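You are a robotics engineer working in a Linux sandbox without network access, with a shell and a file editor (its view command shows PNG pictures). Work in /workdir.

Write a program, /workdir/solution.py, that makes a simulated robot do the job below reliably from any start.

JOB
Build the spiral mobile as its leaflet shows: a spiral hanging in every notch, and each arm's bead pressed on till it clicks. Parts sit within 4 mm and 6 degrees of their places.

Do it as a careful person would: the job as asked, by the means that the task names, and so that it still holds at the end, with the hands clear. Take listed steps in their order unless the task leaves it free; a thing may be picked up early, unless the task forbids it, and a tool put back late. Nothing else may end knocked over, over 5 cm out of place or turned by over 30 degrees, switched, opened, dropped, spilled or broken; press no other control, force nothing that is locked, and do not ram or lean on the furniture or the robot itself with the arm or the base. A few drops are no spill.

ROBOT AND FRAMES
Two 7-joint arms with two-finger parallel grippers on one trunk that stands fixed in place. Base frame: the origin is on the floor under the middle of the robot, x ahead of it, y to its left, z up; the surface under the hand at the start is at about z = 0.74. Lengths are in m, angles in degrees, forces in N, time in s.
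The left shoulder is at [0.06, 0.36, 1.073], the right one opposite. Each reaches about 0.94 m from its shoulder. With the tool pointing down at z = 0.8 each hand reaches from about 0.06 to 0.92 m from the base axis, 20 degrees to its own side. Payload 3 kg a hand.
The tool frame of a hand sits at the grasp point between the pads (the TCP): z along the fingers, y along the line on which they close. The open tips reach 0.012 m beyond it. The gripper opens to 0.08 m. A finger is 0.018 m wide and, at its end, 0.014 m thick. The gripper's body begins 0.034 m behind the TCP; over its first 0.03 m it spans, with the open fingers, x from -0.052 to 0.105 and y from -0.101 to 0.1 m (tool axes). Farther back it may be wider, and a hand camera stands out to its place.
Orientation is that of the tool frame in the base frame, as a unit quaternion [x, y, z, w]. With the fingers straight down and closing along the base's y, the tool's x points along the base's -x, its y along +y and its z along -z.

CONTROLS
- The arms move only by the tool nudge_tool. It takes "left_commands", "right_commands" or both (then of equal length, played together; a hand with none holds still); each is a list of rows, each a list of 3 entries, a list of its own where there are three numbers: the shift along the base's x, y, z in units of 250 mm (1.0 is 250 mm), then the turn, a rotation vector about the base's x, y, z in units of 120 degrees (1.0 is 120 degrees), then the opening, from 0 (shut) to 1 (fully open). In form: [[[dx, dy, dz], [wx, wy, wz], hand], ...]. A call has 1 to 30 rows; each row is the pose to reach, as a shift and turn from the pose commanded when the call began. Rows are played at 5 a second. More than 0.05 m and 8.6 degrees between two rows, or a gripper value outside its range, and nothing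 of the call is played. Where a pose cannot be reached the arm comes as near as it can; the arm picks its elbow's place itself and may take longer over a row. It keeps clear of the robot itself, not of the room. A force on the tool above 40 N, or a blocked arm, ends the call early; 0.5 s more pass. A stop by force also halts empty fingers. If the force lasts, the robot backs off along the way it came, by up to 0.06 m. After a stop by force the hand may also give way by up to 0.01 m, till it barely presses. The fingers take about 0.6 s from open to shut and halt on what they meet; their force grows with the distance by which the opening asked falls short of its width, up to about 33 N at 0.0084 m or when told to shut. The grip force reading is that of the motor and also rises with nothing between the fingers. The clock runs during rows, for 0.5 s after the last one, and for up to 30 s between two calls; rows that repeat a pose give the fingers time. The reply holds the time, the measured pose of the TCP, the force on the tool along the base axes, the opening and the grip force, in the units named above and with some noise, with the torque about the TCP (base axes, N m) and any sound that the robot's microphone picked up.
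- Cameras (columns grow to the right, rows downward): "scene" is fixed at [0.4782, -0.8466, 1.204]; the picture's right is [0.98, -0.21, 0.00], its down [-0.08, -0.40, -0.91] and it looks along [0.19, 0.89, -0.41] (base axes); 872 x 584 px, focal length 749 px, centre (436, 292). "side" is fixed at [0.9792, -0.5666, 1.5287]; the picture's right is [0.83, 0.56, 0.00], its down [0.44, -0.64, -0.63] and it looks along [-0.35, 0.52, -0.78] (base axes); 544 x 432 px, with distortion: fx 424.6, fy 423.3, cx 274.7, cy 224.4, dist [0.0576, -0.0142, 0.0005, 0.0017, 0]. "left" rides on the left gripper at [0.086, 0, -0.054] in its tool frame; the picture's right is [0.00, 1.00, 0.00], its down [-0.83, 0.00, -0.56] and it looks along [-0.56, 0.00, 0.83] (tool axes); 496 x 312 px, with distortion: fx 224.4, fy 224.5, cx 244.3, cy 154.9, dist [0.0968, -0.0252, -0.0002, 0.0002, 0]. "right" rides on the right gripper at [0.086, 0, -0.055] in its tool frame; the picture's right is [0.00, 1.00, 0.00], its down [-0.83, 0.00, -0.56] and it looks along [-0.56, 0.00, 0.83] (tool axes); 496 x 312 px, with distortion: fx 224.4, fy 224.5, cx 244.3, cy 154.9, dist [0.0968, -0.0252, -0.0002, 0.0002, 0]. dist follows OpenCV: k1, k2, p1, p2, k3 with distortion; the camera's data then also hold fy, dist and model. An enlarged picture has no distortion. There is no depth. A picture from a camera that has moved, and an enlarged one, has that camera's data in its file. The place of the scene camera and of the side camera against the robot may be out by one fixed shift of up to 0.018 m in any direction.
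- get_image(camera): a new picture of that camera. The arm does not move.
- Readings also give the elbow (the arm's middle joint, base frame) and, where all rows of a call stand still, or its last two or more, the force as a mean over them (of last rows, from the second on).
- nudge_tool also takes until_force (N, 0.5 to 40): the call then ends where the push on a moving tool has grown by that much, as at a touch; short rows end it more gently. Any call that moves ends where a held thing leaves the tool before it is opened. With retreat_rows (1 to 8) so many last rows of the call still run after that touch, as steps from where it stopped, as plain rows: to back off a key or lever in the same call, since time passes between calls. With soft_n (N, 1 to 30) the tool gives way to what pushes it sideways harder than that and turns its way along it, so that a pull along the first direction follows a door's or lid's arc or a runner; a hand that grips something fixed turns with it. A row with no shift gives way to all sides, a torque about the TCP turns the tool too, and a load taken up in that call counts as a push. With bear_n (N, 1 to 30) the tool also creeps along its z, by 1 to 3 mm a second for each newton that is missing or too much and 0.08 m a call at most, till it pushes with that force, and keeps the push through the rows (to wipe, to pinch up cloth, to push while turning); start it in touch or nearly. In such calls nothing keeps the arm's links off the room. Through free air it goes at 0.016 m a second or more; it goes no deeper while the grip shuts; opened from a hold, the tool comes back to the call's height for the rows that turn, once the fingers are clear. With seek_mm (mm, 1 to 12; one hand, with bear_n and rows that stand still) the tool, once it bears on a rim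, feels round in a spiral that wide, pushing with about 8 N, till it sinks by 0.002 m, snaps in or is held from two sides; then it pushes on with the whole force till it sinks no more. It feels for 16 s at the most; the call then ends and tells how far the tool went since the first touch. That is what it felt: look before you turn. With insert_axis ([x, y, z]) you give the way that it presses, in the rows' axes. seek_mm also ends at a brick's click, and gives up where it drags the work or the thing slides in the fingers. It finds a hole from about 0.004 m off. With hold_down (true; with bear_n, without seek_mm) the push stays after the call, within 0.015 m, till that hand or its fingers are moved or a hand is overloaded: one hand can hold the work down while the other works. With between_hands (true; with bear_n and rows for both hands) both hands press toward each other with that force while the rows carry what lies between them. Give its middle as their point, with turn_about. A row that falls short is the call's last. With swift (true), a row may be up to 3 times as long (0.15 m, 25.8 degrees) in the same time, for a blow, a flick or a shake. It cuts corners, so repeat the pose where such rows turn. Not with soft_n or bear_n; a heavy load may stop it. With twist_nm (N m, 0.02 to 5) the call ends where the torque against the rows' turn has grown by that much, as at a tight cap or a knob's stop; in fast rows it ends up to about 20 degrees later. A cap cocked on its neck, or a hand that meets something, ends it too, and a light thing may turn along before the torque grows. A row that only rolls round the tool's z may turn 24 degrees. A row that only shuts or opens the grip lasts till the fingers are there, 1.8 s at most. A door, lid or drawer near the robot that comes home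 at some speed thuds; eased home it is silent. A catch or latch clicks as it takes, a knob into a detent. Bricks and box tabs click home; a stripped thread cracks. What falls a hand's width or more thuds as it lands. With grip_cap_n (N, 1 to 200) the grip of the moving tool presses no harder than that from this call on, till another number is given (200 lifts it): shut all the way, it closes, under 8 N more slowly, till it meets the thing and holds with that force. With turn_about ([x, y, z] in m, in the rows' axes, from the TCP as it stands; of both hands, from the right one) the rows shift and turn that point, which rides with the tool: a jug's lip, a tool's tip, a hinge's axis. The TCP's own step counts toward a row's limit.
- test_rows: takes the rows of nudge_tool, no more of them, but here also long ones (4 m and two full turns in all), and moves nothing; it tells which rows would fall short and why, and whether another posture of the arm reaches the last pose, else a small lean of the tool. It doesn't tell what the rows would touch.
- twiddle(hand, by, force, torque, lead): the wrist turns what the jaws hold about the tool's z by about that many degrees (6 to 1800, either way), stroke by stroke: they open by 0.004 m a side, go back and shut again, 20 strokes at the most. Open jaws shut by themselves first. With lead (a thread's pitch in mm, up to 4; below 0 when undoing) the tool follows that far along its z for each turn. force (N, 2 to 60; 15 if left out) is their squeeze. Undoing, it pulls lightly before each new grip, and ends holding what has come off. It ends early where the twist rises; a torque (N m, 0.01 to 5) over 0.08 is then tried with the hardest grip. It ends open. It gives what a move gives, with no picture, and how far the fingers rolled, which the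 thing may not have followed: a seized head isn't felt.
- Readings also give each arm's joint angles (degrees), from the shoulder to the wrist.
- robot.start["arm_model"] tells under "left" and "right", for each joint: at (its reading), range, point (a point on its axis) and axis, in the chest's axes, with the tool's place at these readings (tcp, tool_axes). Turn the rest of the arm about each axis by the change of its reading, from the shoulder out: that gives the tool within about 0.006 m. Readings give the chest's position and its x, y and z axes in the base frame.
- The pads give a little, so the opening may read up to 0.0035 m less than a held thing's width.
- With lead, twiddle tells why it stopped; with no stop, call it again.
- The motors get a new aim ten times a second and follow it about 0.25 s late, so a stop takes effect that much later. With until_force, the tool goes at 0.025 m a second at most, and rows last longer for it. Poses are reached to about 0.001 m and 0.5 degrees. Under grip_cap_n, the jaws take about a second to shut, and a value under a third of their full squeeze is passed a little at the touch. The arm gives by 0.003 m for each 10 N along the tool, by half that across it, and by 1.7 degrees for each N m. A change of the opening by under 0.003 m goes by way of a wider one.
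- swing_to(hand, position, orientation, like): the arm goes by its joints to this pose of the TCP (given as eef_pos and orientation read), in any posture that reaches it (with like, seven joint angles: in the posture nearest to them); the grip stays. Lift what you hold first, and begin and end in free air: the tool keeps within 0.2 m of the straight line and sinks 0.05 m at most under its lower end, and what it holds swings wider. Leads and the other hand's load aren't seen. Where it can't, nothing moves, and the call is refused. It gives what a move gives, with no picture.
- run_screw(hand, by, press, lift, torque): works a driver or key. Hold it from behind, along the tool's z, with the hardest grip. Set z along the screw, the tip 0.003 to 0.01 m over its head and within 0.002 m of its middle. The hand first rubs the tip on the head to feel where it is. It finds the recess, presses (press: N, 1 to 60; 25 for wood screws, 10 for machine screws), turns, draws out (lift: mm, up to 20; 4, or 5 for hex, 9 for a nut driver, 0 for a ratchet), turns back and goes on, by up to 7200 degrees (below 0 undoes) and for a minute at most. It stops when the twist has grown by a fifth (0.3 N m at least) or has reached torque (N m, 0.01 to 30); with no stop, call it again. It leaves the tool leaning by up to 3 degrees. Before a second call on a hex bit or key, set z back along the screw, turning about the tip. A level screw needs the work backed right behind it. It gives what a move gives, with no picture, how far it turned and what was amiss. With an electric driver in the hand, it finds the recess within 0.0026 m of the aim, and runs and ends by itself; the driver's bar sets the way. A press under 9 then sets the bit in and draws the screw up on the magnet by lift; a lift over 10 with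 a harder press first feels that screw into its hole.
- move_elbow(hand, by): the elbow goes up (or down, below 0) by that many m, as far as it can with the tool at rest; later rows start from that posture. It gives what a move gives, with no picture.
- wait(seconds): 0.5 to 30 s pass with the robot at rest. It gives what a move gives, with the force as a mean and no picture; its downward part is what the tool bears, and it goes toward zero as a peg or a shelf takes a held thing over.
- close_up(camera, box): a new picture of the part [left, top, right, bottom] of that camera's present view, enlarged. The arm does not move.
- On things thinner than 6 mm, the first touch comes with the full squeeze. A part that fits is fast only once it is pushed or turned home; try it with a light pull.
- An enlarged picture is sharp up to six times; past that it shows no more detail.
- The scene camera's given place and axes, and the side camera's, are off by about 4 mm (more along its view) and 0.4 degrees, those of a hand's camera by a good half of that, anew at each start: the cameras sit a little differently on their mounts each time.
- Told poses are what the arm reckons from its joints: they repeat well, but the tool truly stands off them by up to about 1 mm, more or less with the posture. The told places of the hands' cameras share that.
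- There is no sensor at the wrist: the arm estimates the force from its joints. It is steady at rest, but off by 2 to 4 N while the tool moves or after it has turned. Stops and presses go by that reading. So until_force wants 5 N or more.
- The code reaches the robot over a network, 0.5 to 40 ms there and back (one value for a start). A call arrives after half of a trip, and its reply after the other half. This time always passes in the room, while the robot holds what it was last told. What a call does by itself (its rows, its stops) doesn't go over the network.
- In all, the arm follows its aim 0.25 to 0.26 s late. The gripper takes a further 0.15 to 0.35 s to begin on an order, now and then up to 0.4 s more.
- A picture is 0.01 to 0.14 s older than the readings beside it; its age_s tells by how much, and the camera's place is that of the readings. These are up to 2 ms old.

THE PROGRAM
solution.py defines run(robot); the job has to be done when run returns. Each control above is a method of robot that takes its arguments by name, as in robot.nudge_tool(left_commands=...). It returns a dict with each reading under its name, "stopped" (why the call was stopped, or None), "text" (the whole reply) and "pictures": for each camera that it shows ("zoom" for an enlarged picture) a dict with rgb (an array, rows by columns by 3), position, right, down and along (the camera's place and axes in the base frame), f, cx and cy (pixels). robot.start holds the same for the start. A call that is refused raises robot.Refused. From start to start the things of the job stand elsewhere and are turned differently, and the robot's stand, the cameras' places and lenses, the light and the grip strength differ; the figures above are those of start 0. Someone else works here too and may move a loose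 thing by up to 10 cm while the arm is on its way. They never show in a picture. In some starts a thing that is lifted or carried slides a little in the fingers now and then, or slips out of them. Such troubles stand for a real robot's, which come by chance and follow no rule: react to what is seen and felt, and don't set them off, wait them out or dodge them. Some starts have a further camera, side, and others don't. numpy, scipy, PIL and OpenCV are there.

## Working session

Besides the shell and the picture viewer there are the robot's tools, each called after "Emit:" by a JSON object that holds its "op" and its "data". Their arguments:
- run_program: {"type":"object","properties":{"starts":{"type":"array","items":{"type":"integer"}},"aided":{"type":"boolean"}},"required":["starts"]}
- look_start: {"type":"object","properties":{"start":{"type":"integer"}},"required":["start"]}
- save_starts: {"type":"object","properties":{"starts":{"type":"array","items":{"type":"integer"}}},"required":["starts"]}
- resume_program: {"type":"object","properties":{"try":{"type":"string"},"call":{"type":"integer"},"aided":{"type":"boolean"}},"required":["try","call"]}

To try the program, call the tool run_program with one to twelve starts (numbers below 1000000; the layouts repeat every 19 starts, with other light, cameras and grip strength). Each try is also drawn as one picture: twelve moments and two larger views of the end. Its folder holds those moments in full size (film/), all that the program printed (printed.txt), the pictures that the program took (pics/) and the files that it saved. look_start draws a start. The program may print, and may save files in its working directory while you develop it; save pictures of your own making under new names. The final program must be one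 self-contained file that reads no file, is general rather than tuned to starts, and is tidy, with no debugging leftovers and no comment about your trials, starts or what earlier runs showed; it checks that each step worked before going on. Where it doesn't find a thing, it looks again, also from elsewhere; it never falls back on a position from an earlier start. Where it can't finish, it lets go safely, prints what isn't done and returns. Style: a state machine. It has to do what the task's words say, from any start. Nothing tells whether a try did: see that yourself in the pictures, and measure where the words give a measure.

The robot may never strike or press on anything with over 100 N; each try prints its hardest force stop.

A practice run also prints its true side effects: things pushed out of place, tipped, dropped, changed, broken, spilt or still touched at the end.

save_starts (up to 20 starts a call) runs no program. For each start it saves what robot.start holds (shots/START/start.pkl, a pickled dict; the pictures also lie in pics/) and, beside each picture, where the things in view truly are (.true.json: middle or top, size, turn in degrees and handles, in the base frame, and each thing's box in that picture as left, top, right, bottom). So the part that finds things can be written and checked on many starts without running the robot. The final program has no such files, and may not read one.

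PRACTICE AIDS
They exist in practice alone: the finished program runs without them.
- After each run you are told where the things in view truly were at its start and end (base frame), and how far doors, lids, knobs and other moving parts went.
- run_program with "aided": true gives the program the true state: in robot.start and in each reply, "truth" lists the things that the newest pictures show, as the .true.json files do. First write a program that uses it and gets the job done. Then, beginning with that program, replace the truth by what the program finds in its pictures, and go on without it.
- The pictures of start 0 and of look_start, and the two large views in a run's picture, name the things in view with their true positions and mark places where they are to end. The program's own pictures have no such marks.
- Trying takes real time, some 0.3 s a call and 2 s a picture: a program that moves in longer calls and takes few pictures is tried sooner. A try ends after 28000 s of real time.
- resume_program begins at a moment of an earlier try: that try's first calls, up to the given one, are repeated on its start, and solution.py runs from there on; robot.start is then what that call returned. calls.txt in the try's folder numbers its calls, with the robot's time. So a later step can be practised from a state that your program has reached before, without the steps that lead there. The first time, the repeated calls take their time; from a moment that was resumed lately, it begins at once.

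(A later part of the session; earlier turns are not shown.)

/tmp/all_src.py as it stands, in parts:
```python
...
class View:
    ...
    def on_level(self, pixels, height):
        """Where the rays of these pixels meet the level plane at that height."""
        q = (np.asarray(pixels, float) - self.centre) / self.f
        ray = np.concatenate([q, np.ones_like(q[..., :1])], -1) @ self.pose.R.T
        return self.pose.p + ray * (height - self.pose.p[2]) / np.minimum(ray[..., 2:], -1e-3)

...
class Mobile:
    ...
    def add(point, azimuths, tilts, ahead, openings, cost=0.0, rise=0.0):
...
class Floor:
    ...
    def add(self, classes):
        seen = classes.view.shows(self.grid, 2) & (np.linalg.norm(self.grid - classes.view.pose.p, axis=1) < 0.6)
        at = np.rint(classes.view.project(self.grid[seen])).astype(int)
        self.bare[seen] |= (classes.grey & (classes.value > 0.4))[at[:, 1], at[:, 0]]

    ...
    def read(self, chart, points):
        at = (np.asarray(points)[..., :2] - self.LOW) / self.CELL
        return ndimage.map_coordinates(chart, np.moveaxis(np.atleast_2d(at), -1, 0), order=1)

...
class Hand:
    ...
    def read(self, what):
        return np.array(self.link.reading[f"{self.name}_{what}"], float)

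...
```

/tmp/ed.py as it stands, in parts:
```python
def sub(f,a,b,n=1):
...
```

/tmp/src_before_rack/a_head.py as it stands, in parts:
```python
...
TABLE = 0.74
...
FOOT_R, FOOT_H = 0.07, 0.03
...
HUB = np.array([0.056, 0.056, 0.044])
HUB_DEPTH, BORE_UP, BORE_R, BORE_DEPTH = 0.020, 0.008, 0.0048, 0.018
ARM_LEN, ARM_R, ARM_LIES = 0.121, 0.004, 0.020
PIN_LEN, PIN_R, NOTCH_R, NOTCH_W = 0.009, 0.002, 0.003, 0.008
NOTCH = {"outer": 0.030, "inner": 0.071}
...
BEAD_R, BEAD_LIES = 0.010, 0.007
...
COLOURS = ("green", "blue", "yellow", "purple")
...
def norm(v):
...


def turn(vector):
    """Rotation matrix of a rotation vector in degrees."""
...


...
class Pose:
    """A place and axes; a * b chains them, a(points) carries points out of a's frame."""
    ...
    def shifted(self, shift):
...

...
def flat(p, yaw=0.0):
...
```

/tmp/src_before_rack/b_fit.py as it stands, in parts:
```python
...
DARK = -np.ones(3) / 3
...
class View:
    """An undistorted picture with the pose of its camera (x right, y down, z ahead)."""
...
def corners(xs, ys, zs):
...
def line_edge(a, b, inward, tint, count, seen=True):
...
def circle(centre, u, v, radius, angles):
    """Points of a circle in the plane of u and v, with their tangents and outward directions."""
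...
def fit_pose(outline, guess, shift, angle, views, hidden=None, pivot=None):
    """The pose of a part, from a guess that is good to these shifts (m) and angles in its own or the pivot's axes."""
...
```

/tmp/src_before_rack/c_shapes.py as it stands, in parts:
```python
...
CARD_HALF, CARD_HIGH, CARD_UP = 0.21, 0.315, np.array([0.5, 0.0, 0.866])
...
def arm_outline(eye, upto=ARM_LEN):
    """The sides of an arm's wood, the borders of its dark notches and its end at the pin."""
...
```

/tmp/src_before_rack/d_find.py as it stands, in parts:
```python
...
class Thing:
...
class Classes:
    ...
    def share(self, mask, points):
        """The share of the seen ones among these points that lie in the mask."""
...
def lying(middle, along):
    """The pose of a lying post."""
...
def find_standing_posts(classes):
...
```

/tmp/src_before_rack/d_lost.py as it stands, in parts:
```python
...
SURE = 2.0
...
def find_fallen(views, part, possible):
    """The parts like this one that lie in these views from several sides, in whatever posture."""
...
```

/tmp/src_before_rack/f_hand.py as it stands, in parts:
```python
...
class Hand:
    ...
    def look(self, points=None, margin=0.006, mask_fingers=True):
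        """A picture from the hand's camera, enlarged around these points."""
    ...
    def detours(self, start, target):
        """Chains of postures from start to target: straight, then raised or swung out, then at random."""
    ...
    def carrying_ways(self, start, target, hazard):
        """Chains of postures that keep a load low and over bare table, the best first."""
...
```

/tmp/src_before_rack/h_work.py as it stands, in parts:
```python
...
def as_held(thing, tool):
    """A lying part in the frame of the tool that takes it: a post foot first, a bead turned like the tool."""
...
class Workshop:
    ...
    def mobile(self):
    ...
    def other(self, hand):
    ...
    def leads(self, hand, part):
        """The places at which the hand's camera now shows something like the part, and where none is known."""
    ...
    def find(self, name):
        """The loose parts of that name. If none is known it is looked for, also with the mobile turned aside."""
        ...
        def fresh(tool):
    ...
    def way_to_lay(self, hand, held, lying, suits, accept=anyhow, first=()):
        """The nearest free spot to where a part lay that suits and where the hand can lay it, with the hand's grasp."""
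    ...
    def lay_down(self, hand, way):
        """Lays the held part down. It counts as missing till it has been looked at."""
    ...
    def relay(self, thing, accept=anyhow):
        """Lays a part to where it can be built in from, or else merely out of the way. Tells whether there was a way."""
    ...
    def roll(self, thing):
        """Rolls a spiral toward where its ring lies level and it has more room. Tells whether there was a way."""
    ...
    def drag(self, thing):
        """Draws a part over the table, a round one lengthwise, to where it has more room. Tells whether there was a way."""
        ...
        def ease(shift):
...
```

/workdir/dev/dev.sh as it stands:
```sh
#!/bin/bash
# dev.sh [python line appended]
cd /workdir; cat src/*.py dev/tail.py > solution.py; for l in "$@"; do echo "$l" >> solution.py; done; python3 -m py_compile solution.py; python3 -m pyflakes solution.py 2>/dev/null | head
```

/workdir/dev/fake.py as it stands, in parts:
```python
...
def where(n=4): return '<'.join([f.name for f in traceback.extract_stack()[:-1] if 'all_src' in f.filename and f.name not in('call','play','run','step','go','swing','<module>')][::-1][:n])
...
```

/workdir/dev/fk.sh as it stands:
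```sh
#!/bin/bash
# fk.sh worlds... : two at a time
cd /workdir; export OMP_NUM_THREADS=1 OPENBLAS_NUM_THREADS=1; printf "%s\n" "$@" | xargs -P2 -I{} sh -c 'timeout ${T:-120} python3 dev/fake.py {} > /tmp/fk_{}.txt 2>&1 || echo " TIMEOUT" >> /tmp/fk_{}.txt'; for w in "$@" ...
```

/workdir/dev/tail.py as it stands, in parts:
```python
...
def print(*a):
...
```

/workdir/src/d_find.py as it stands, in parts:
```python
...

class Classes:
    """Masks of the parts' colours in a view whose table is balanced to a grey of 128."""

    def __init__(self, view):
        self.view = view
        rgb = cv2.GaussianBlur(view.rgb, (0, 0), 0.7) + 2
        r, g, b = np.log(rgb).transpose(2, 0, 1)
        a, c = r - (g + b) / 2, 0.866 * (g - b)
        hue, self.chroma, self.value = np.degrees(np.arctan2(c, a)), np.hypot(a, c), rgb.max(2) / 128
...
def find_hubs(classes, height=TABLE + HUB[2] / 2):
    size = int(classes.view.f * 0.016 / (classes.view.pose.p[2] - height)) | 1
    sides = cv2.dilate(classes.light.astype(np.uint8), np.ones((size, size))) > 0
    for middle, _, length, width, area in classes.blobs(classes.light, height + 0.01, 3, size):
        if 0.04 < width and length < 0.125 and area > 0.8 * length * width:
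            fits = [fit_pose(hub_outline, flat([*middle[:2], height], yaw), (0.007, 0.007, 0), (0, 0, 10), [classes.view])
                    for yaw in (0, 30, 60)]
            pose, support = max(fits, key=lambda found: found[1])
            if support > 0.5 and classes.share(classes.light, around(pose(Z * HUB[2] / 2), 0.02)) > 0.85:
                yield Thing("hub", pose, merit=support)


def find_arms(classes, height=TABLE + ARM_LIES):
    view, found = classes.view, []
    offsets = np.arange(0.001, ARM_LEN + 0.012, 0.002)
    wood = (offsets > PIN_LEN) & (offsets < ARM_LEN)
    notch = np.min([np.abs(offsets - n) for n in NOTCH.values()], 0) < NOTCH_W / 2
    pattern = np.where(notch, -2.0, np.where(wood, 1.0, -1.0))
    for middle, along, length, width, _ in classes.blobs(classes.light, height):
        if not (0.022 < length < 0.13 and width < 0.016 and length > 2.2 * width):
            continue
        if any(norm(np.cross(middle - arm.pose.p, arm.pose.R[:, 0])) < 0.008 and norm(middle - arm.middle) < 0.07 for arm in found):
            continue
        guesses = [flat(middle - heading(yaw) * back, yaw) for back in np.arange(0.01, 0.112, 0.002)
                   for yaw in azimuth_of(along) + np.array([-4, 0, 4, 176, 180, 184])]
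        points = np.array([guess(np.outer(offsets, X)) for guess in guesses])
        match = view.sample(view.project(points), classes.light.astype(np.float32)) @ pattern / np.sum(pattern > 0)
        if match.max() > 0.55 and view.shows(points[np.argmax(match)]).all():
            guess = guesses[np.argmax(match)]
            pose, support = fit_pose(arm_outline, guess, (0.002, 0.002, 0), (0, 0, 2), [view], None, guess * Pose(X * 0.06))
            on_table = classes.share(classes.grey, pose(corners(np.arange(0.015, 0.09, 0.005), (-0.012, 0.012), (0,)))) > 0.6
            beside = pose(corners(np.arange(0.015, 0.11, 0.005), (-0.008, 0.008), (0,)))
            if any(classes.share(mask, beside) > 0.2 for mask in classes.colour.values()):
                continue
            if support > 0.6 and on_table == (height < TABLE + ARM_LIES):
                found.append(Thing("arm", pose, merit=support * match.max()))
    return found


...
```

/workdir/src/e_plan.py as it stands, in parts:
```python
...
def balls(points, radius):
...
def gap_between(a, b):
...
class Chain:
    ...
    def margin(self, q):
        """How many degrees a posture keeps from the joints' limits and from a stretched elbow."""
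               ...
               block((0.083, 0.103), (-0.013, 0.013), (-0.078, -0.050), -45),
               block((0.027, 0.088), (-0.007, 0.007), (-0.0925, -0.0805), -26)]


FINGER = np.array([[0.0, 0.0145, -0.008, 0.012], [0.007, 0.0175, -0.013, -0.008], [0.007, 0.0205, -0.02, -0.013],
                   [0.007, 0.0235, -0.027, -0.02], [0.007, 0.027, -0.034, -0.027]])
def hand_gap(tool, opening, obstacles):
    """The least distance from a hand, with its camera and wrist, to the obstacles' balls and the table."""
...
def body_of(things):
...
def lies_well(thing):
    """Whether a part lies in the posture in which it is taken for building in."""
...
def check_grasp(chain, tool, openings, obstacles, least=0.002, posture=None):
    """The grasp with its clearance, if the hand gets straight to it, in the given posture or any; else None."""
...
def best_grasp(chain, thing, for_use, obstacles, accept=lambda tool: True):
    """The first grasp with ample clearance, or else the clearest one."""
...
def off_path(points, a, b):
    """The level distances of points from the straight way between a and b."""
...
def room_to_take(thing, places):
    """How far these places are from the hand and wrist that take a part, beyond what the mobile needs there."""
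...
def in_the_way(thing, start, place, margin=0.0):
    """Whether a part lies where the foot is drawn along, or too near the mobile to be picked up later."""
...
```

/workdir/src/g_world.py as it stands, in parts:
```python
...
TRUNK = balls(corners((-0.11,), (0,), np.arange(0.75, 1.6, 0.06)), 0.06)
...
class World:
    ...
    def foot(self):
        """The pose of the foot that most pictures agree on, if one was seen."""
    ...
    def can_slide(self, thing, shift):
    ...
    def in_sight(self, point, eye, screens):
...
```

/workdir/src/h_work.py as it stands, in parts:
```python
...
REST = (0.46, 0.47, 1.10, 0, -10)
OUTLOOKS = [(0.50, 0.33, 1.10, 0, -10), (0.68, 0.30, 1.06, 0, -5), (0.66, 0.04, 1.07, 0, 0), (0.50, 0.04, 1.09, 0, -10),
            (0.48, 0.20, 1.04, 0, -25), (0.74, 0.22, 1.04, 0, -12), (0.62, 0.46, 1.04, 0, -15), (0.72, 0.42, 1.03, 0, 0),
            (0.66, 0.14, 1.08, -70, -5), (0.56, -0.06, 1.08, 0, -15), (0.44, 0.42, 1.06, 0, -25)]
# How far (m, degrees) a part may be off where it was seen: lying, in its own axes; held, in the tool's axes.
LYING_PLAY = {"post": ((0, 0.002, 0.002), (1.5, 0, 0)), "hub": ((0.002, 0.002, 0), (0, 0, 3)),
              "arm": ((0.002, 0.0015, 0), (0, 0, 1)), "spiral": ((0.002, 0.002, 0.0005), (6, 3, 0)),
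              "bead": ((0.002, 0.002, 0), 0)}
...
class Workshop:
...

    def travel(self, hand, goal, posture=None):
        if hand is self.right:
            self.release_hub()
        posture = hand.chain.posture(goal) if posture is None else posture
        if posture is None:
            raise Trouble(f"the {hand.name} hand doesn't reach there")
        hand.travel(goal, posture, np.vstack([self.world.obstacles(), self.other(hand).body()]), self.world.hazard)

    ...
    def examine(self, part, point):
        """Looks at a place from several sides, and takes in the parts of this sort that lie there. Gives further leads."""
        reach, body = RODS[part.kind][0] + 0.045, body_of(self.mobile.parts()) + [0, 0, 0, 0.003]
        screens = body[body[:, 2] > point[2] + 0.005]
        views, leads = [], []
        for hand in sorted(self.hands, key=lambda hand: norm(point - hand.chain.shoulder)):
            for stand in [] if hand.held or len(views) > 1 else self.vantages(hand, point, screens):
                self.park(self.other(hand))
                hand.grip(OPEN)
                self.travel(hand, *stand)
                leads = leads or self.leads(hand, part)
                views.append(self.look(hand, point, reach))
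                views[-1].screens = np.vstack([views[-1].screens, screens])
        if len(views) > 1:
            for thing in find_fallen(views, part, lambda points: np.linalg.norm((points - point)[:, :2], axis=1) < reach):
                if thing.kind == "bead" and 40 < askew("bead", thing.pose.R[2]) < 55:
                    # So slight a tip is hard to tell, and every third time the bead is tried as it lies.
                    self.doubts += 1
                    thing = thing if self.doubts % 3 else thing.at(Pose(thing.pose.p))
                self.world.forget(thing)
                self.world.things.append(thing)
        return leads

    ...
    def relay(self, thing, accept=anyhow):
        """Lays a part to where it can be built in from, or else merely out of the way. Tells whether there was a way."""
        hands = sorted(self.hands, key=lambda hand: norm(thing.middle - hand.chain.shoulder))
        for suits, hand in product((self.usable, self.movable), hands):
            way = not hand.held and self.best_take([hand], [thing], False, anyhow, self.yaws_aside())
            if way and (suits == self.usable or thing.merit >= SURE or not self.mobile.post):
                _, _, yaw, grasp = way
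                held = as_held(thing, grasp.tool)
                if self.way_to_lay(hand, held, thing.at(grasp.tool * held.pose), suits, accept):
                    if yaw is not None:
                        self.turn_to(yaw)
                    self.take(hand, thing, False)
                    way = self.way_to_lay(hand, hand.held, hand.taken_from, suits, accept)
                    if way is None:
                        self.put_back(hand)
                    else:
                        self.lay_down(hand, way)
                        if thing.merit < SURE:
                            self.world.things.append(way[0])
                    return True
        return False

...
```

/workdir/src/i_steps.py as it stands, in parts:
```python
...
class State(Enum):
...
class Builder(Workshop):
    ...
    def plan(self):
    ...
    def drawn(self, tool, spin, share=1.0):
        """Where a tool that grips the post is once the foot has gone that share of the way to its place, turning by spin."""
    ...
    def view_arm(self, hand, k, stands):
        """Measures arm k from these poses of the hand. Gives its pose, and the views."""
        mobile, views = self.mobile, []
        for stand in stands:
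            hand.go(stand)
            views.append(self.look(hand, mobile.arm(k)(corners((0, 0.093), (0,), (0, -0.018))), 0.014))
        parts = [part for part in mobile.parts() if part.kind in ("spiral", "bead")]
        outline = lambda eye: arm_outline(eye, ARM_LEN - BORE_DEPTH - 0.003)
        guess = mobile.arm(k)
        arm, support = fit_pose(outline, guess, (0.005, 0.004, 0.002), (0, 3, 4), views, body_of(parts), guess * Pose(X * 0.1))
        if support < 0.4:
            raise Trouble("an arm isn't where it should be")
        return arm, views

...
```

```bash
cd /workdir && cat > dev/lint.py <<'EOF'
import ast,re,sys,glob
s=''.join(open(f).read() for f in sorted(glob.glob('/workdir/src/*.py')))
t=ast.parse(s)
names=set()
for n in ast.walk(t):
    if isinstance(n,(ast.FunctionDef,ast.ClassDef)): names.add(n.name)
    if isinstance(n,ast.Name) and isinstance(n.ctx,ast.Store): names.add(n.id)
    if isinstance(n,ast.Attribute) and isinstance(n.ctx,ast.Store): names.add(n.attr)
    if isinstance(n,ast.alias): names.add(n.asname or n.name)
loads={n.id for n in ast.walk(t) if isinstance(n,ast.Name) and isinstance(n.ctx,ast.Load)}|{n.attr for n in ast.walk(t) if isinstance(n,ast.Attribute) and isinstance(n.ctx,ast.Load)}
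print('unused',sorted(n for n in names-loads if not n.startswith('_')))
for f in ast.walk(t):
    if isinstance(f,ast.FunctionDef):
        st={n.id for n in ast.walk(f) if isinstance(n,ast.Name) and isinstance(n.ctx,ast.Store)}|{a.arg for a in f.args.args}
        ld={n.id for n in ast.walk(f) if isinstance(n,ast.Name) and isinstance(n.ctx,ast.Load)}
        u=[x for x in st-ld if x not in('_','self')]
        if u: print(' local',f.name,u)
import builtins
defined=names|set(dir(builtins))|{a.arg for f in ast.walk(t) if isinstance(f,(ast.FunctionDef,ast.Lambda)) for a in f.args.args+([f.args.vararg] if f.args.vararg else [])+([f.args.kwarg] if f.args.kwarg else [])}|{h.name for h in ast.walk(t) if isinstance(h,ast.ExceptHandler)}
print('undefined',sorted({n.id for n in ast.walk(t) if isinstance(n,ast.Name)}-defined))
L=s.split('\n'); print(len(L),'lines; >120:',sum(len(l)>120 for l in L),' >110:',sum(len(l)>110 for l in L))
EOF
python3 dev/lint.py; python3 -c "import black" 2>&1; python3 -c "import yapf" 2>&1; python3 -c "import autopep8" 2>&1; awk 'length>120 {print FILENAME":"FNR": "$0}' src/*.py | sed 's/^src\/\(.\)[a-z_]*.py/\1/' 
```

```text
unused ['PIN_R']
 local socket_outline ['eye']
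 local leaflet_outline ['eye']
 local find_hubs ['sides']
 local anyhow ['held']
 local movable ['accept']
undefined []
2817 lines; >120: 69  >110: 190
Traceback (most recent call last):
  File "<string>", line 1, in <module>
    import black
ModuleNotFoundError: No module named 'black'
Traceback (most recent call last):
  File "<string>", line 1, in <module>
    import yapf
ModuleNotFoundError: No module named 'yapf'
Traceback (most recent call last):
  File "<string>", line 1, in <module>
    import autopep8
ModuleNotFoundError: No module named 'autopep8'
b:74:     rows[:, :3], rows[:, 3:6], rows[:, 6:9], rows[:, 9:15], rows[:, 15] = points, along, inward, np.resize(tint, 6), seen
b:110:                 rows.append(line_edge(mid - end, mid + end, -out, tint, max(8, int(2 * half[k] / np.resize(pitch, 3)[k])), seen))
c:51:         points, along, out = circle(face * HUB[0] / 2 + Z * BORE_UP, np.cross(Z, face), Z, BORE_R, np.arange(0, 360, 10))
c:70:         points, along, _ = circle(X * PIN_LEN, up * np.sign(eye[0] - PIN_LEN), side, ARM_R, first + np.linspace(0, 30, 4))
c:101:     rows = [line_edge(Y * y + CARD_UP * 0.012, Y * y + CARD_UP * 0.19, Y, DARK, 20) for y in (-0.201, -0.067, 0.067, 0.201)]
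c:102:     rows += [line_edge(CARD_UP * up - Y * 0.2, CARD_UP * up + Y * 0.2, CARD_UP, DARK, 30) for up in (0.011, 0.098, 0.186)]
d:67:         self.rim = cv2.dilate(np.pad(~self.open[1:-1, 1:-1], 1, constant_values=True).astype(np.uint8), np.ones((3, 3))) > 0
d:107:             fits = [fit_pose(socket_outline, flat(middle, yaw), (0.002, 0.002, 0), (0, 0, 12), [view]) for yaw in (0, 45)]
d:144:             fits = [fit_pose(hub_outline, flat([*middle[:2], height], yaw), (0.007, 0.007, 0), (0, 0, 10), [classes.view])
d:160:         if any(norm(np.cross(middle - arm.pose.p, arm.pose.R[:, 0])) < 0.008 and norm(middle - arm.middle) < 0.07 for arm in found):
d:168:             pose, support = fit_pose(arm_outline, guess, (0.002, 0.002, 0), (0, 0, 2), [view], None, guess * Pose(X * 0.06))
d:169:             on_table = classes.share(classes.grey, pose(corners(np.arange(0.015, 0.09, 0.005), (-0.012, 0.012), (0,)))) > 0.6
d:215:             if abs(norm(purple - green) - 0.081) < 0.007 and any(norm(b - (purple + 2 * green) / 3) < 0.006 for b in dots["blue"]):
d:23:         mask = cv2.morphologyEx(mask.astype(np.uint8), cv2.MORPH_CLOSE, cv2.getStructuringElement(cv2.MORPH_ELLIPSE, (size, size)))
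d:32:     lengthwise, across = np.linspace(-1, 1, 4 + int(half / 0.008)) * (half - radius / 2), np.array([-0.7, 0, 0.7]) * radius
d:33:     groups = [(1.0, lengthwise, across), (-0.4, lengthwise, np.outer((-1, 1), radius + np.array([0.001, 0.004])).ravel()),
d:117:     holes = np.array([turn(Z * azimuth) @ turn(-Y * tilt) @ -Z for tilt in range(45, 181, 5) for azimuth in range(0, 360, 6)])
d:119:     rims = np.array([circle(hole * BEAD_LIES, u, np.cross(hole, u), 0.004, np.arange(0, 360, 45))[0] for hole, u in zip(holes, flats)])
e:21: WRIST = np.vstack([balls(np.outer(np.linspace(-0.135, -0.28, 5), Z), 0.051), balls(corners((0,), (-0.068, 0.068), (-0.122,)), 0.026)])
e:140:     outside = np.sqrt(np.maximum(x - 0.0095, 0) ** 2 + (y - np.clip(y, *FINGER.T[:2])) ** 2 + (z - np.clip(z, *FINGER.T[2:])) ** 2)
e:217:         parts = [Thing(kind, pose) for kind, pose in (("foot", self.foot), ("post", self.post), ("hub", self.hub)) if pose]
e:373:         for x, y, z, radius in body_of([thing for thing in things if thing.pose.p[2] < TABLE + ARM_LIES - 0.002 or thing.kind == "hub"]):
e:413:     return np.min(off_path(body, start, place) - body[:, 3]) < FOOT_R + 0.008 + margin or room_to_take(thing, place)[0] < margin
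e:429:             cramped = {"spiral": 1 - room_to_take(thing, places) / 0.06, "arm": 1 - room_to_take(thing, places) / 0.03}.get(thing.kind, 0)
e:430:             cost += np.where([in_the_way(thing, foot.p, place) for place in places], moving, 1.5 * np.maximum(cramped, 0) ** 2)
f:67:         return np.vstack([self.chain.body(self.read("joint angles"), self.read("opening")), body_of([self.load] if self.held else [])])
f:78:             pixels = cv2.projectPoints(rays, np.zeros(3), np.zeros(3), matrix, np.array(lens.get("dist", np.zeros(5)), float))[0]
f:86:         return View(picture, tool * self.camera * self.mount, self.white, tool, self.read("opening") if mask_fingers else None)
f:192:         path = circle(np.zeros(3), Z, np.cross(Z, axis), np.linspace(0.4, 1, 25)[:, None] * width, np.arange(25) * 40)[0]
f:202:         """The lowest posture straight above this one, and the level, that is well clear of all; or else the clearest."""
f:225:             yield [start, *(start + (target - start) * stop + self.random.normal(0, spread, 7) for stop in stops), target]
f:250:         for route in chained(self.carrying_ways(start, target, hazard) if self.held else (), self.detours(start, target)):
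g:33:             return foot.merit + sum(norm(other.pose.p - foot.pose.p) < 0.01 for other in self.feet) - 2 * abs(foot.pose.p[1])
g:62:         room = np.minimum(self.floor.room(points), np.min(distance.cdist(points * [1, 1, 0], plan[:, :3]) - plan[:, 3], 1))
g:103:                 if 0.36 < thing.middle[0] < 1.0 and abs(thing.middle[1]) < 0.62 and self.in_sight(thing.middle, eye, screens)]
h:6:             (0.48, 0.20, 1.04, 0, -25), (0.74, 0.22, 1.04, 0, -12), (0.62, 0.46, 1.04, 0, -15), (0.72, 0.42, 1.03, 0, 0),
h:107:         view.screens = np.vstack([self.other(hand).body(), body_of([hand.load] if hand.held else []) + [0, 0, 0, 0.001]])
h:126:         """Up to three stands from which the hand sees a point from different sides, the first as nearly above as can be."""
h:148:         """Looks at a place from several sides, and takes in the parts of this sort that lie there. Gives further leads."""
h:161:             for thing in find_fallen(views, part, lambda points: np.linalg.norm((points - point)[:, :2], axis=1) < reach):
h:215:         return best_grasp(hand.chain, thing, for_use, obstacles, lambda tool: fresh(tool) and accept(as_held(thing, tool)))
h:235:                 final = check_grasp(hand.chain, tool, (grasp.opening,), self.world.obstacles(thing), 0.0005, hand.read("joint angles"))
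h:309:             if any(norm(spot.pose.p - old.pose.p) + norm(spot.middle - old.middle) < 0.05 + len(tried) / 2000 for old in tried):
h:340:         self.lay_down(hand, self.way_to_lay(hand, hand.held, lying, self.movable, first=[lying] if lying.merit < SURE else []))
h:355:         asides = () if not self.mobile.arms else (45, -22, 22) if len(self.mobile.arms) == 4 else (45, -45, 90, -90, 180)
h:359:         """Lays a part to where it can be built in from, or else merely out of the way. Tells whether there was a way."""
h:385:         hands = sorted((hand for hand in self.hands if not hand.held), key=lambda hand: norm(thing.middle - hand.chain.shoulder))
h:392:                 if start and all(check_grasp(hand.chain, tool.shifted(shift * share), (0,), obstacles, 0.004, start.posture)
h:419:         """Draws a part over the table, a round one lengthwise, to where it has more room. Tells whether there was a way."""
h:424:         middle = np.r_[thing.pose(-X * 0.08)[:2] if thing.kind == "spiral" else thing.middle[:2], np.max(body[:, 2] + body[:, 3])]
h:429:             return min(self.world.room(thing, shift), 0.05) + min(from_post, 0.2) - norm(shift) / 10 - 2 * max(min(reaches), 0.7)
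h:432:         shifts = [shift for shift in shifts if ease(shift) > ease(0 * shift) + 0.008 and self.world.can_slide(thing, shift)]
h:434:             points = middle + np.outer((0,) if thing.kind == "hub" else (0.03, 0, -0.03), axis * [1, 1, 0] * np.sign(axis @ shift))
h:442:         neighbours = [other for other in self.world.things if other is not thing and gap_between(body_of([other]), body) < 0.02]
h:443:         return (not lies_well(thing) and self.roll(thing) or self.relay(thing, accept) or self.drag(thing) or self.roll(thing)
h:447:         """Has the hand hold a part of that name, with the hub at the first of these yaws that leaves room to take it."""
h:452:         things = sorted(self.find(name), key=lambda thing: norm(thing.middle - self.mobile.foot.p) + (thing.merit < 0.4))
i:129:             near = [post for post in find_standing_posts(Classes(self.look(hand))) if norm(post.pose.p - mobile.post.p) < 0.15]
i:136:         """Where a tool that grips the post is once the foot has gone that share of the way to its place, turning by spin."""
i:143:         obstacles = np.vstack([body_of([thing for thing in world.things + [world.leaflet] if thing and thing.kind != "post"]), TRUNK])
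i:150:                 paths = ([tool] + [self.drawn(Pose([*tool.p[:2], height], tool.R), spin, share) for share in np.linspace(0, 1, 6)]
i:153:                 path = next((path for path in paths if all(hand_gap(pose, 0.045, obstacles) > 0.008 for pose in path)), None)
i:157:                     ways.append((min(chain.margin(q), 25) - 1000 * max(height, TABLE + 0.095) - abs(spin) / 4, seat, q, height, spin))
i:228:         post, support = fit_pose(standing_post_outline, mobile.post, (0.004, 0.004, 0.0006), (2, 2, 5), views, None, mobile.foot)
i:247:         """Brings the left hand's camera to where it sees the hub from the front, and gives the hub's pose from there."""
i:351:         arm, support = fit_pose(outline, guess, (0.005, 0.004, 0.002), (0, 3, 4), views, body_of(parts), guess * Pose(X * 0.1))
i:542:         for hand in sorted(self.hands, key=lambda hand: norm(hand.pose.p - self.place) if self.place is not None else 0):
i:553:         steps = {State.SURVEY: self.survey, State.SEARCH: self.recover, State.CLEAR: self.clear, State.POST: self.set_post,
i:576:         undone += [f"the click of the {COLOURS[k]} bead" for k in (self.mobile.beads if self.mobile else set()) - self.clicked]
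```

```bash
cd /workdir && rm -rf /tmp/src_before_wrap && cp -r src /tmp/src_before_wrap && cat > /tmp/wrap1.py <<'EOF'
exec(open('/workdir/dev/ed.py').read())
def lines(f,edits):
    p='/workdir/src/'+f; L=open('/tmp/src_before_wrap/'+f).read().split('\n')
    for k,new in sorted(edits.items(),key=lambda e:-(e[0] if isinstance(e[0],int) else e[0][0])):
        a,b=(k,k) if isinstance(k,int) else k
        L[a-1:b]=new.strip('\n').split('\n')
    open(p,'w').write('\n'.join(L))
lines('b_fit.py',{
74:'''
    rows[:, :3], rows[:, 3:6], rows[:, 6:9] = points, along, inward
    rows[:, 9:15], rows[:, 15] = np.resize(tint, 6), seen
''',
110:'''
                count = max(8, int(2 * half[k] / np.resize(pitch, 3)[k]))
                rows.append(line_edge(mid - end, mid + end, -out, tint, count, seen))
'''})
lines('c_shapes.py',{
51:'''
        mouth = face * HUB[0] / 2 + Z * BORE_UP
        points, along, out = circle(mouth, np.cross(Z, face), Z, BORE_R, np.arange(0, 360, 10))
''',
70:'''
        angles = first + np.linspace(0, 30, 4)
        points, along, _ = circle(X * PIN_LEN, up * np.sign(eye[0] - PIN_LEN), side, ARM_R, angles)
''',
(101,102):'''
    rows = [line_edge(Y * y + CARD_UP * 0.012, Y * y + CARD_UP * 0.19, Y, DARK, 20)
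            for y in (-0.201, -0.067, 0.067, 0.201)]
    rows += [line_edge(CARD_UP * up - Y * 0.2, CARD_UP * up + Y * 0.2, CARD_UP, DARK, 30)
             for up in (0.011, 0.098, 0.186)]
'''})
lines('d_find.py',{
67:'''
        closed = np.pad(~self.open[1:-1, 1:-1], 1, constant_values=True)
        self.rim = cv2.dilate(closed.astype(np.uint8), np.ones((3, 3))) > 0
''',
107:'''
            fits = [fit_pose(socket_outline, flat(middle, yaw), (0.002, 0.002, 0), (0, 0, 12), [view])
                    for yaw in (0, 45)]
''',
(144,145):'''
            guesses = [flat([*middle[:2], height], yaw) for yaw in (0, 30, 60)]
            fits = [fit_pose(hub_outline, guess, (0.007, 0.007, 0), (0, 0, 10), [classes.view]) for guess in guesses]
''',
160:'''
        if any(norm(np.cross(middle - arm.pose.p, arm.pose.R[:, 0])) < 0.008 and norm(middle - arm.middle) < 0.07
               for arm in found):
''',
(168,169):'''
            pivot = guess * Pose(X * 0.06)
            pose, support = fit_pose(arm_outline, guess, (0.002, 0.002, 0), (0, 0, 2), [view], None, pivot)
            ground = pose(corners(np.arange(0.015, 0.09, 0.005), (-0.012, 0.012), (0,)))
            off_rack = classes.share(classes.grey, ground) > 0.6
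''',
215:'''
            blue_between = any(norm(blue - (purple + 2 * green) / 3) < 0.006 for blue in dots["blue"])
            if blue_between and abs(norm(purple - green) - 0.081) < 0.007:
'''})
sub('d_find.py','on_table == (height','off_rack == (height')
sub('d_find.py','''    sides = cv2.dilate(classes.light.astype(np.uint8), np.ones((size, size))) > 0
''','')
sub('d_find.py','cv2.getStructuringElement(cv2.MORPH_ELLIPSE, (size, size))','disc(size)')
sub('d_find.py','class Classes:','''def disc(size):
    return cv2.getStructuringElement(cv2.MORPH_ELLIPSE, (size, size))


class Classes:''')
lines('d_lost.py',{
23:'''
        mask = cv2.morphologyEx(mask.astype(np.uint8), cv2.MORPH_CLOSE, disc(size))
''',
(32,33):'''
    lengthwise = np.linspace(-1, 1, 4 + int(half / 0.008)) * (half - radius / 2)
    across = np.array([-0.7, 0, 0.7]) * radius
    groups = [(1.0, lengthwise, across),
              (-0.4, lengthwise, np.outer((-1, 1), radius + np.array([0.001, 0.004])).ravel()),
''',
117:'''
    holes = np.array([turn(Z * azimuth) @ turn(-Y * tilt) @ -Z
                      for tilt in range(45, 181, 5) for azimuth in range(0, 360, 6)])
''',
119:'''
    rims = np.array([circle(hole * BEAD_LIES, u, np.cross(hole, u), 0.004, np.arange(0, 360, 45))[0]
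                     for hole, u in zip(holes, flats)])
'''})
lines('e_plan.py',{
21:'''
WRIST = np.vstack([balls(np.outer(np.linspace(-0.135, -0.28, 5), Z), 0.051),
                   balls(corners((0,), (-0.068, 0.068), (-0.122,)), 0.026)])
''',
140:'''
    outside = np.sqrt(np.maximum(x - 0.0095, 0) ** 2 + (y - np.clip(y, *FINGER.T[:2])) ** 2
                      + (z - np.clip(z, *FINGER.T[2:])) ** 2)
''',
217:'''
        stand = {"foot": self.foot, "post": self.post, "hub": self.hub}
        parts = [Thing(kind, pose) for kind, pose in stand.items() if pose]
''',
373:'''
        rackless = [thing for thing in things if thing.pose.p[2] < TABLE + ARM_LIES - 0.002 or thing.kind == "hub"]
        for x, y, z, radius in body_of(rackless):
''',
413:'''
    on_path = np.min(off_path(body, start, place) - body[:, 3]) < FOOT_R + 0.008 + margin
    return on_path or room_to_take(thing, place)[0] < margin
''',
(429,430):'''
            wanted = {"spiral": 0.06, "arm": 0.03}.get(thing.kind)
            cramped = np.maximum(1 - room_to_take(thing, places) / wanted, 0) if wanted else 0
            cost += np.where([in_the_way(thing, foot.p, place) for place in places], moving, 1.5 * cramped ** 2)
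'''})
sub('e_plan.py','''(-0.0925, -0.0805), -26)]


FINGER =''','''(-0.0925, -0.0805), -26)]
# A finger's outline beside its pad, in steps: from and to along y, from and to along z.
FINGER =''')
lines('f_hand.py',{
(66,67):'''
    def cargo(self):
        return body_of([self.load] if self.held else [])

    def body(self):
        return np.vstack([self.chain.body(self.read("joint angles"), self.read("opening")), self.cargo()])
''',
78:'''
            distortion = np.array(lens.get("dist", np.zeros(5)), float)
            pixels = cv2.projectPoints(rays, np.zeros(3), np.zeros(3), matrix, distortion)[0]
''',
86:'''
        opening = self.read("opening") if mask_fingers else None
        return View(picture, tool * self.camera * self.mount, self.white, tool, opening)
''',
192:'''
        radii = np.linspace(0.4, 1, 25)[:, None] * width
        path = circle(np.zeros(3), Z, np.cross(Z, axis), radii, np.arange(25) * 40)[0]
''',
202:'''
        """The lowest posture above this one and the level that is well clear of all; or else the clearest."""
''',
225:'''
            between = [start + (target - start) * stop + self.random.normal(0, spread, 7) for stop in stops]
            yield [start, *between, target]
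''',
250:'''
        low_ways = self.carrying_ways(start, target, hazard) if self.held else ()
        for route in chained(low_ways, self.detours(start, target)):
'''})
lines('g_world.py',{
33:'''
            agreeing = sum(norm(other.pose.p - foot.pose.p) < 0.01 for other in self.feet)
            return foot.merit + agreeing - 2 * abs(foot.pose.p[1])
''',
62:'''
        to_things = np.min(distance.cdist(points * [1, 1, 0], plan[:, :3]) - plan[:, 3], 1)
        room = np.minimum(self.floor.room(points), to_things)
''',
103:'''
                if 0.36 < thing.middle[0] < 1.0 and abs(thing.middle[1]) < 0.62
                and self.in_sight(thing.middle, eye, screens)]
'''})
lines('h_work.py',{
(5,7):'''
OUTLOOKS = [(0.50, 0.33, 1.10, 0, -10), (0.68, 0.30, 1.06, 0, -5), (0.66, 0.04, 1.07, 0, 0),
            (0.50, 0.04, 1.09, 0, -10), (0.48, 0.20, 1.04, 0, -25), (0.74, 0.22, 1.04, 0, -12),
            (0.62, 0.46, 1.04, 0, -15), (0.72, 0.42, 1.03, 0, 0), (0.66, 0.14, 1.08, -70, -5),
            (0.56, -0.06, 1.08, 0, -15), (0.44, 0.42, 1.06, 0, -25)]
''',
107:'''
        view.screens = np.vstack([self.other(hand).body(), hand.cargo() + [0, 0, 0, 0.001]])
''',
126:'''
        """Up to three stands from which the hand sees a point from different sides, the steepest first."""
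''',
148:'''
        """Looks at a place from several sides, and takes in the parts of this sort there. Gives further leads."""
''',
161:'''
            for thing in find_fallen(views, part, lambda points: off_path(points, point, point) < reach):
''',
215:'''
        return best_grasp(hand.chain, thing, for_use, obstacles,
                          lambda tool: fresh(tool) and accept(as_held(thing, tool)))
''',
235:'''
                final = check_grasp(hand.chain, tool, (grasp.opening,), self.world.obstacles(thing), 0.0005,
                                    hand.read("joint angles"))
''',
309:'''
            apart = 0.05 + len(tried) / 2000
            if any(norm(spot.pose.p - old.pose.p) + norm(spot.middle - old.middle) < apart for old in tried):
''',
340:'''
        first = [lying] if lying.merit < SURE else []
        self.lay_down(hand, self.way_to_lay(hand, hand.held, lying, self.movable, first=first))
''',
355:'''
        asides = {0: (), 4: (45, -22, 22)}.get(len(self.mobile.arms), (45, -45, 90, -90, 180))
''',
359:'''
        """Lays a part to where it can be built in from, or else out of the way. Tells whether there was a way."""
''',
385:'''
        hands = [hand for hand in self.nearest_hands(thing.middle) if not hand.held]
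''',
(392,393):'''
                further = [tool.shifted(shift * share) for share in (1, 0.5)]
                if start and all(check_grasp(hand.chain, at, (0,), obstacles, 0.004, start.posture) for at in further):
''',
419:'''
        """Draws a part, a round one lengthwise, to where it has more room. Tells whether there was a way."""
''',
424:'''
        bulk = thing.pose(-X * 0.08) if thing.kind == "spiral" else thing.middle
        middle = np.r_[bulk[:2], np.max(body[:, 2] + body[:, 3])]
''',
429:'''
            room = min(self.world.room(thing, shift), 0.05) + min(from_post, 0.2)
            return room - norm(shift) / 10 - 2 * max(min(reaches), 0.7)
''',
432:'''
        shifts = [shift for shift in shifts
                  if ease(shift) > ease(0 * shift) + 0.008 and self.world.can_slide(thing, shift)]
''',
434:'''
            ahead = axis * [1, 1, 0] * np.sign(axis @ shift)
            points = middle + np.outer((0,) if thing.kind == "hub" else (0.03, 0, -0.03), ahead)
''',
(442,444):'''
        neighbours = [other for other in self.world.things
                      if other is not thing and gap_between(body_of([other]), body) < 0.02]
        return (not lies_well(thing) and self.roll(thing) or self.relay(thing, accept) or self.drag(thing)
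                or self.roll(thing) or any(self.relay(other) for other in neighbours))
''',
447:'''
        """Has the hand hold a part of that name, with the hub at the first of these yaws that leaves it room."""
''',
452:'''
        things = sorted(self.find(name), key=lambda part: norm(part.middle - self.mobile.foot.p) + (part.merit < 0.4))
'''})
sub('h_work.py','''    def travel(self, hand, goal''','''    def nearest_hands(self, point):
        return sorted(self.hands, key=lambda hand: norm(point - hand.chain.shoulder))

    def travel(self, hand, goal''')
sub('h_work.py','for hand in sorted(self.hands, key=lambda hand: norm(point - hand.chain.shoulder)):','for hand in self.nearest_hands(point):')
sub('h_work.py','''        hands = sorted(self.hands, key=lambda hand: norm(thing.middle - hand.chain.shoulder))
        for suits, hand in product((self.usable, self.movable), hands):''','''        for suits, hand in product((self.usable, self.movable), self.nearest_hands(thing.middle)):''')
lines('i_steps.py',{
129:'''
            posts = find_standing_posts(Classes(self.look(hand)))
            near = [post for post in posts if norm(post.pose.p - mobile.post.p) < 0.15]
''',
136:'''
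        """Where a tool that grips the post is once the foot has gone that share of its way, turning by spin."""
''',
143:'''
        others = [thing for thing in world.things + [world.leaflet] if thing and thing.kind != "post"]
        obstacles = np.vstack([body_of(others), TRUNK])

        def is_clear(path):
            return all(hand_gap(pose, 0.045, obstacles) > 0.008 for pose in path)

''',
(150,153):'''
                lows = (Pose([*tool.p[:2], height], tool.R) for height in TABLE + np.arange(0.08, 0.13, 0.005))
                paths = ([tool] + [self.drawn(low, spin, share) for share in np.linspace(0, 1, 6)] for low in lows)
                paths = (path + [path[-1].shifted(-path[-1].R[:, 2] * 0.06)] for path in paths)
                path = next(filter(is_clear, paths), None)
''',
157:'''
                    merit = min(chain.margin(q), 25) - 1000 * max(height, TABLE + 0.095) - abs(spin) / 4
                    ways.append((merit, seat, q, height, spin))
''',
228:'''
        post, support = fit_pose(standing_post_outline, mobile.post, (0.004, 0.004, 0.0006), (2, 2, 5), views,
                                 pivot=mobile.foot)
''',
247:'''
        """The hub's pose, as the left hand's camera sees it from the front."""
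''',
351:'''
        arm, support = fit_pose(lambda eye: arm_outline(eye, ARM_LEN - BORE_DEPTH - 0.003), guess,
                                (0.005, 0.004, 0.002), (0, 3, 4), views, body_of(parts), guess * Pose(X * 0.1))
''',
542:'''
        for hand in sorted(self.hands, key=lambda hand: 0 if self.place is None else norm(hand.pose.p - self.place)):
''',
(553,556):'''
        steps = {State.SURVEY: self.survey, State.SEARCH: self.recover, State.CLEAR: self.clear,
                 State.POST: self.set_post, State.HUB: self.set_hub, State.ARMS: self.fit_arm,
                 State.INNER: self.hang_inner, State.OUTER: self.hang_outer, State.BEADS: self.press_bead,
                 State.CHECK: self.check_arm, State.FINISH: self.finish}
''',
576:'''
        unheard = self.mobile.beads - self.clicked if self.mobile else ()
        undone += [f"the click of the {COLOURS[k]} bead" for k in unheard]
'''})
sub('i_steps.py','''        outline = lambda eye: arm_outline(eye, ARM_LEN - BORE_DEPTH - 0.003)
''','')
sub('i_steps.py','''for pose in path)
        for quarter''','''for pose in path)

        for quarter''')
sub('a_head.py','PIN_LEN, PIN_R, NOTCH_R, NOTCH_W = 0.009, 0.002, 0.003, 0.008','PIN_LEN, NOTCH_R, NOTCH_W = 0.009, 0.003, 0.008')
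EOF
python3 /tmp/wrap1.py && python3 dev/lint.py && diff -r /tmp/src_before_wrap src | grep '^<' | cut -c1-110 | awk '{print length($0)": "$0}' | grep -v '^110:' | head -50; awk 'length>120 {print FILENAME":"FNR": "$0}' src/*.py
```

```text
unused []
 local socket_outline ['eye']
 local leaflet_outline ['eye']
 local anyhow ['held']
 local movable ['accept']
undefined []
2873 lines; >120: 0  >110: 133
63: < PIN_LEN, PIN_R, NOTCH_R, NOTCH_W = 0.009, 0.002, 0.003, 0.008
83: <     sides = cv2.dilate(classes.light.astype(np.uint8), np.ones((size, size))) > 0
45: <                     for yaw in (0, 30, 60)]
75: <             if support > 0.6 and on_table == (height < TABLE + ARM_LIES):
2: < 
2: < 
99: <             (0.66, 0.14, 1.08, -70, -5), (0.56, -0.06, 1.08, 0, -15), (0.44, 0.42, 1.06, 0, -25)]
93: <         for hand in sorted(self.hands, key=lambda hand: norm(point - hand.chain.shoulder)):
95: <         hands = sorted(self.hands, key=lambda hand: norm(thing.middle - hand.chain.shoulder))
73: <         for suits, hand in product((self.usable, self.movable), hands):
58: <                                  for share in (1, 0.5)):
68: <                 or any(self.relay(other) for other in neighbours))
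78: <                          for height in TABLE + np.arange(0.08, 0.13, 0.005))
78: <         outline = lambda eye: arm_outline(eye, ARM_LEN - BORE_DEPTH - 0.003)
99: <                  State.HUB: self.set_hub, State.ARMS: self.fit_arm, State.INNER: self.hang_inner,
107: <                  State.OUTER: self.hang_outer, State.BEADS: self.press_bead, State.CHECK: self.check_arm,
45: <                  State.FINISH: self.finish}
```

```bash
cd /workdir && cat dev/tex.py | head -20 && cat > /tmp/equiv.py <<'EOF'
import glob,json,cv2,numpy as np,pickle
def load(d):
    ns={}; exec(''.join(open(f).read() for f in sorted(glob.glob(d+'/*.py'))),ns); return ns
A,B=load('/tmp/src_before_wrap'),load('/workdir/src')
def finds(ns,f):
    j=json.load(open(f[:-4]+'.json'))
    if j['f']>300: return []
    j['rgb']=cv2.imread(f)[...,::-1]; v=ns['View'](j,ns['camera_of'](j))
    v=ns['View'](j,ns['camera_of'](j),ns['table_colour'](v)/128); c=ns['Classes'](v)
    out=[(t.name,*t.pose.p.round(6),round(t.merit,5)) for F in ns['FINDERS']+(ns['find_feet'],ns['find_leaflets'],ns['find_standing_posts']) for t in F(c)]
    for kind,col in (('spiral','orange'),('bead','blue')):
        out+=[(round(s,5),*m.round(6)) for s,m,w in ns['find_rods']([v],ns['Thing'](kind,ns['Pose'](),col),lambda p:np.ones(len(p),bool))][:2]
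    b=ns['Thing']('bead',ns['Pose'](v.on_level(v.centre,0.747)),'blue'); out.append(tuple(ns['hole_of'](b,[v]).round(5)))
    return out
n=0
for f in sorted(glob.glob('/workdir/runs/042_start7[0-2]/pics/0[01]*_zoom.png'))[::2]:
    a,b=finds(A,f),finds(B,f); n+=len(a); assert a==b,(f,a,b)
print('same',n)
EOF
python3 /tmp/equiv.py; T=280 C=200 dev/fk.sh 14 9 2>&1 | head
```

```text
# tex.py glob : scores of the fallen-part finder on saved examine views
import sys,glob; exec(open('/workdir/dev/lib.py').read())
def unpack(d):
    v=View.__new__(View); v.rgb=d['rgb'].astype('f4'); v.pose=Pose(d['p'],d['R']); v.f=d['f']; v.centre=d['c']; v.covered=d['covered']; v.screens=d['screens']; v.size=np.array(v.rgb.shape[1::-1],float); v.tool=Pose(*d['tool']); v.smooth=cv2.GaussianBlur(v.rgb,(0,0),1.0); return v
if __name__=='__main__':
  for f in sorted(sum([glob.glob('/workdir/runs/'+g) for g in sys.argv[1:]],[])):
    d=pickle.load(open(f,'rb')); views=[unpack(v) for v in d['views']]; *c,k=d['name'].split(); part=Thing(k,Pose(),*c); out=[]
    for score,middle,way in find_rods(views,part,lambda p:np.linalg.norm((p-d['at'])[:,:2],axis=1)<RODS[k][0]+.045):
        pose,sup=max([part.at(g).fitted(s,a,views) for g,s,a in postures(k,middle,way)],key=lambda x:x[1])
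        out.append(f'{score:.2f}/{sup:.2f}')
        if len(out)>2: break
    print(f[14:],d['name'],*out)
same 158
== 14 OK   P=[0.62 0.02] t=1165 carry=513 cpu=62 turns=14 relays=blb drops=
== 9 OK   P=[ 0.65 -0.07] t=1181 carry=505 cpu=62 turns=12 relays=blb,pub,pop,pus,grb drops=
```

```bash
cd /workdir && T=280 C=330 dev/fk.sh 6:1 8:1 11:1 3:2 2>&1 | head -30
```

```text
== 6:1 OK   P=[0.64 0.07] t=1665 carry=662 cpu=72 turns=15 relays=grb,huh,STS,huh,STS,pub drops=grb@[0.7  0.23]a0 huh@[0.76 0.06]a90 huh@[0.51 0.01]a0 bls@[0.47 0.39]a0 bls@[0.44 0.29]a0 yes@[0.77 0.33]a0 grb@[0.75 0.23]a0 pub@[0.51 0.44]a106
== 8:1 OK   P=[0.65 0.04] t=1736 carry=665 cpu=132 turns=17 relays=yeb,ors,grb,blb,pub,ara,STS,ara,STS,STS,yes drops=ara@[ 0.66 -0.05]a0 bls@[0.6  0.35]a0 pus@[0.49 0.08]a0 pus@[0.49 0.06]a0 yeb@[ 0.52 -0.08]a0 yeb@[ 0.51 -0.1 ]a0
== 11:1 OK   P=[ 0.67 -0.01] t=1709 carry=631 cpu=58 turns=13 relays=grb,yeb,yeb,huh,huh,STS,STS,yeb,pub drops=grb@[0.52 0.08]a0 yeb@[ 0.61 -0.04]a134 huh@[0.77 0.03]a180 ara@[ 0.66 -0.2 ]a0 ara@[ 0.62 -0.2 ]a0 ara@[ 0.63 -0.19]a0 bls@[ 0.49 -0.16]a0 pus@[0.67 0.43]a0 pub@[0.59 0.05]a0
== 3:2 OK   P=[ 0.67 -0.05] t=1226 carry=502 cpu=55 turns=13 relays=pub,grb,huh drops=huh@[ 0.52 -0.04]a90
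```

```bash
cd /workdir && dev/dev.sh && cat dev/sum.sh
```

```text
#!/bin/bash
# sum.sh RUN : short digest of each start's log
for d in /workdir/runs/$1_start*; do echo "--- $(basename $d) $(grep 'end real' $d/log.txt) | $(grep ' place' $d/log.txt | head -1| cut -c1-70)"; grep "^!!\|Traceback\|Error" $d/log.txt | cut -c1-150 | uniq -c; echo "    rings: $(grep 'ring off' $d/log.txt | awk '{printf "%s ",$3}') relays: $(grep -c '== relay' $d/log.txt) seeks: $(grep -c ' seek<' $d/log.txt)"; done
```

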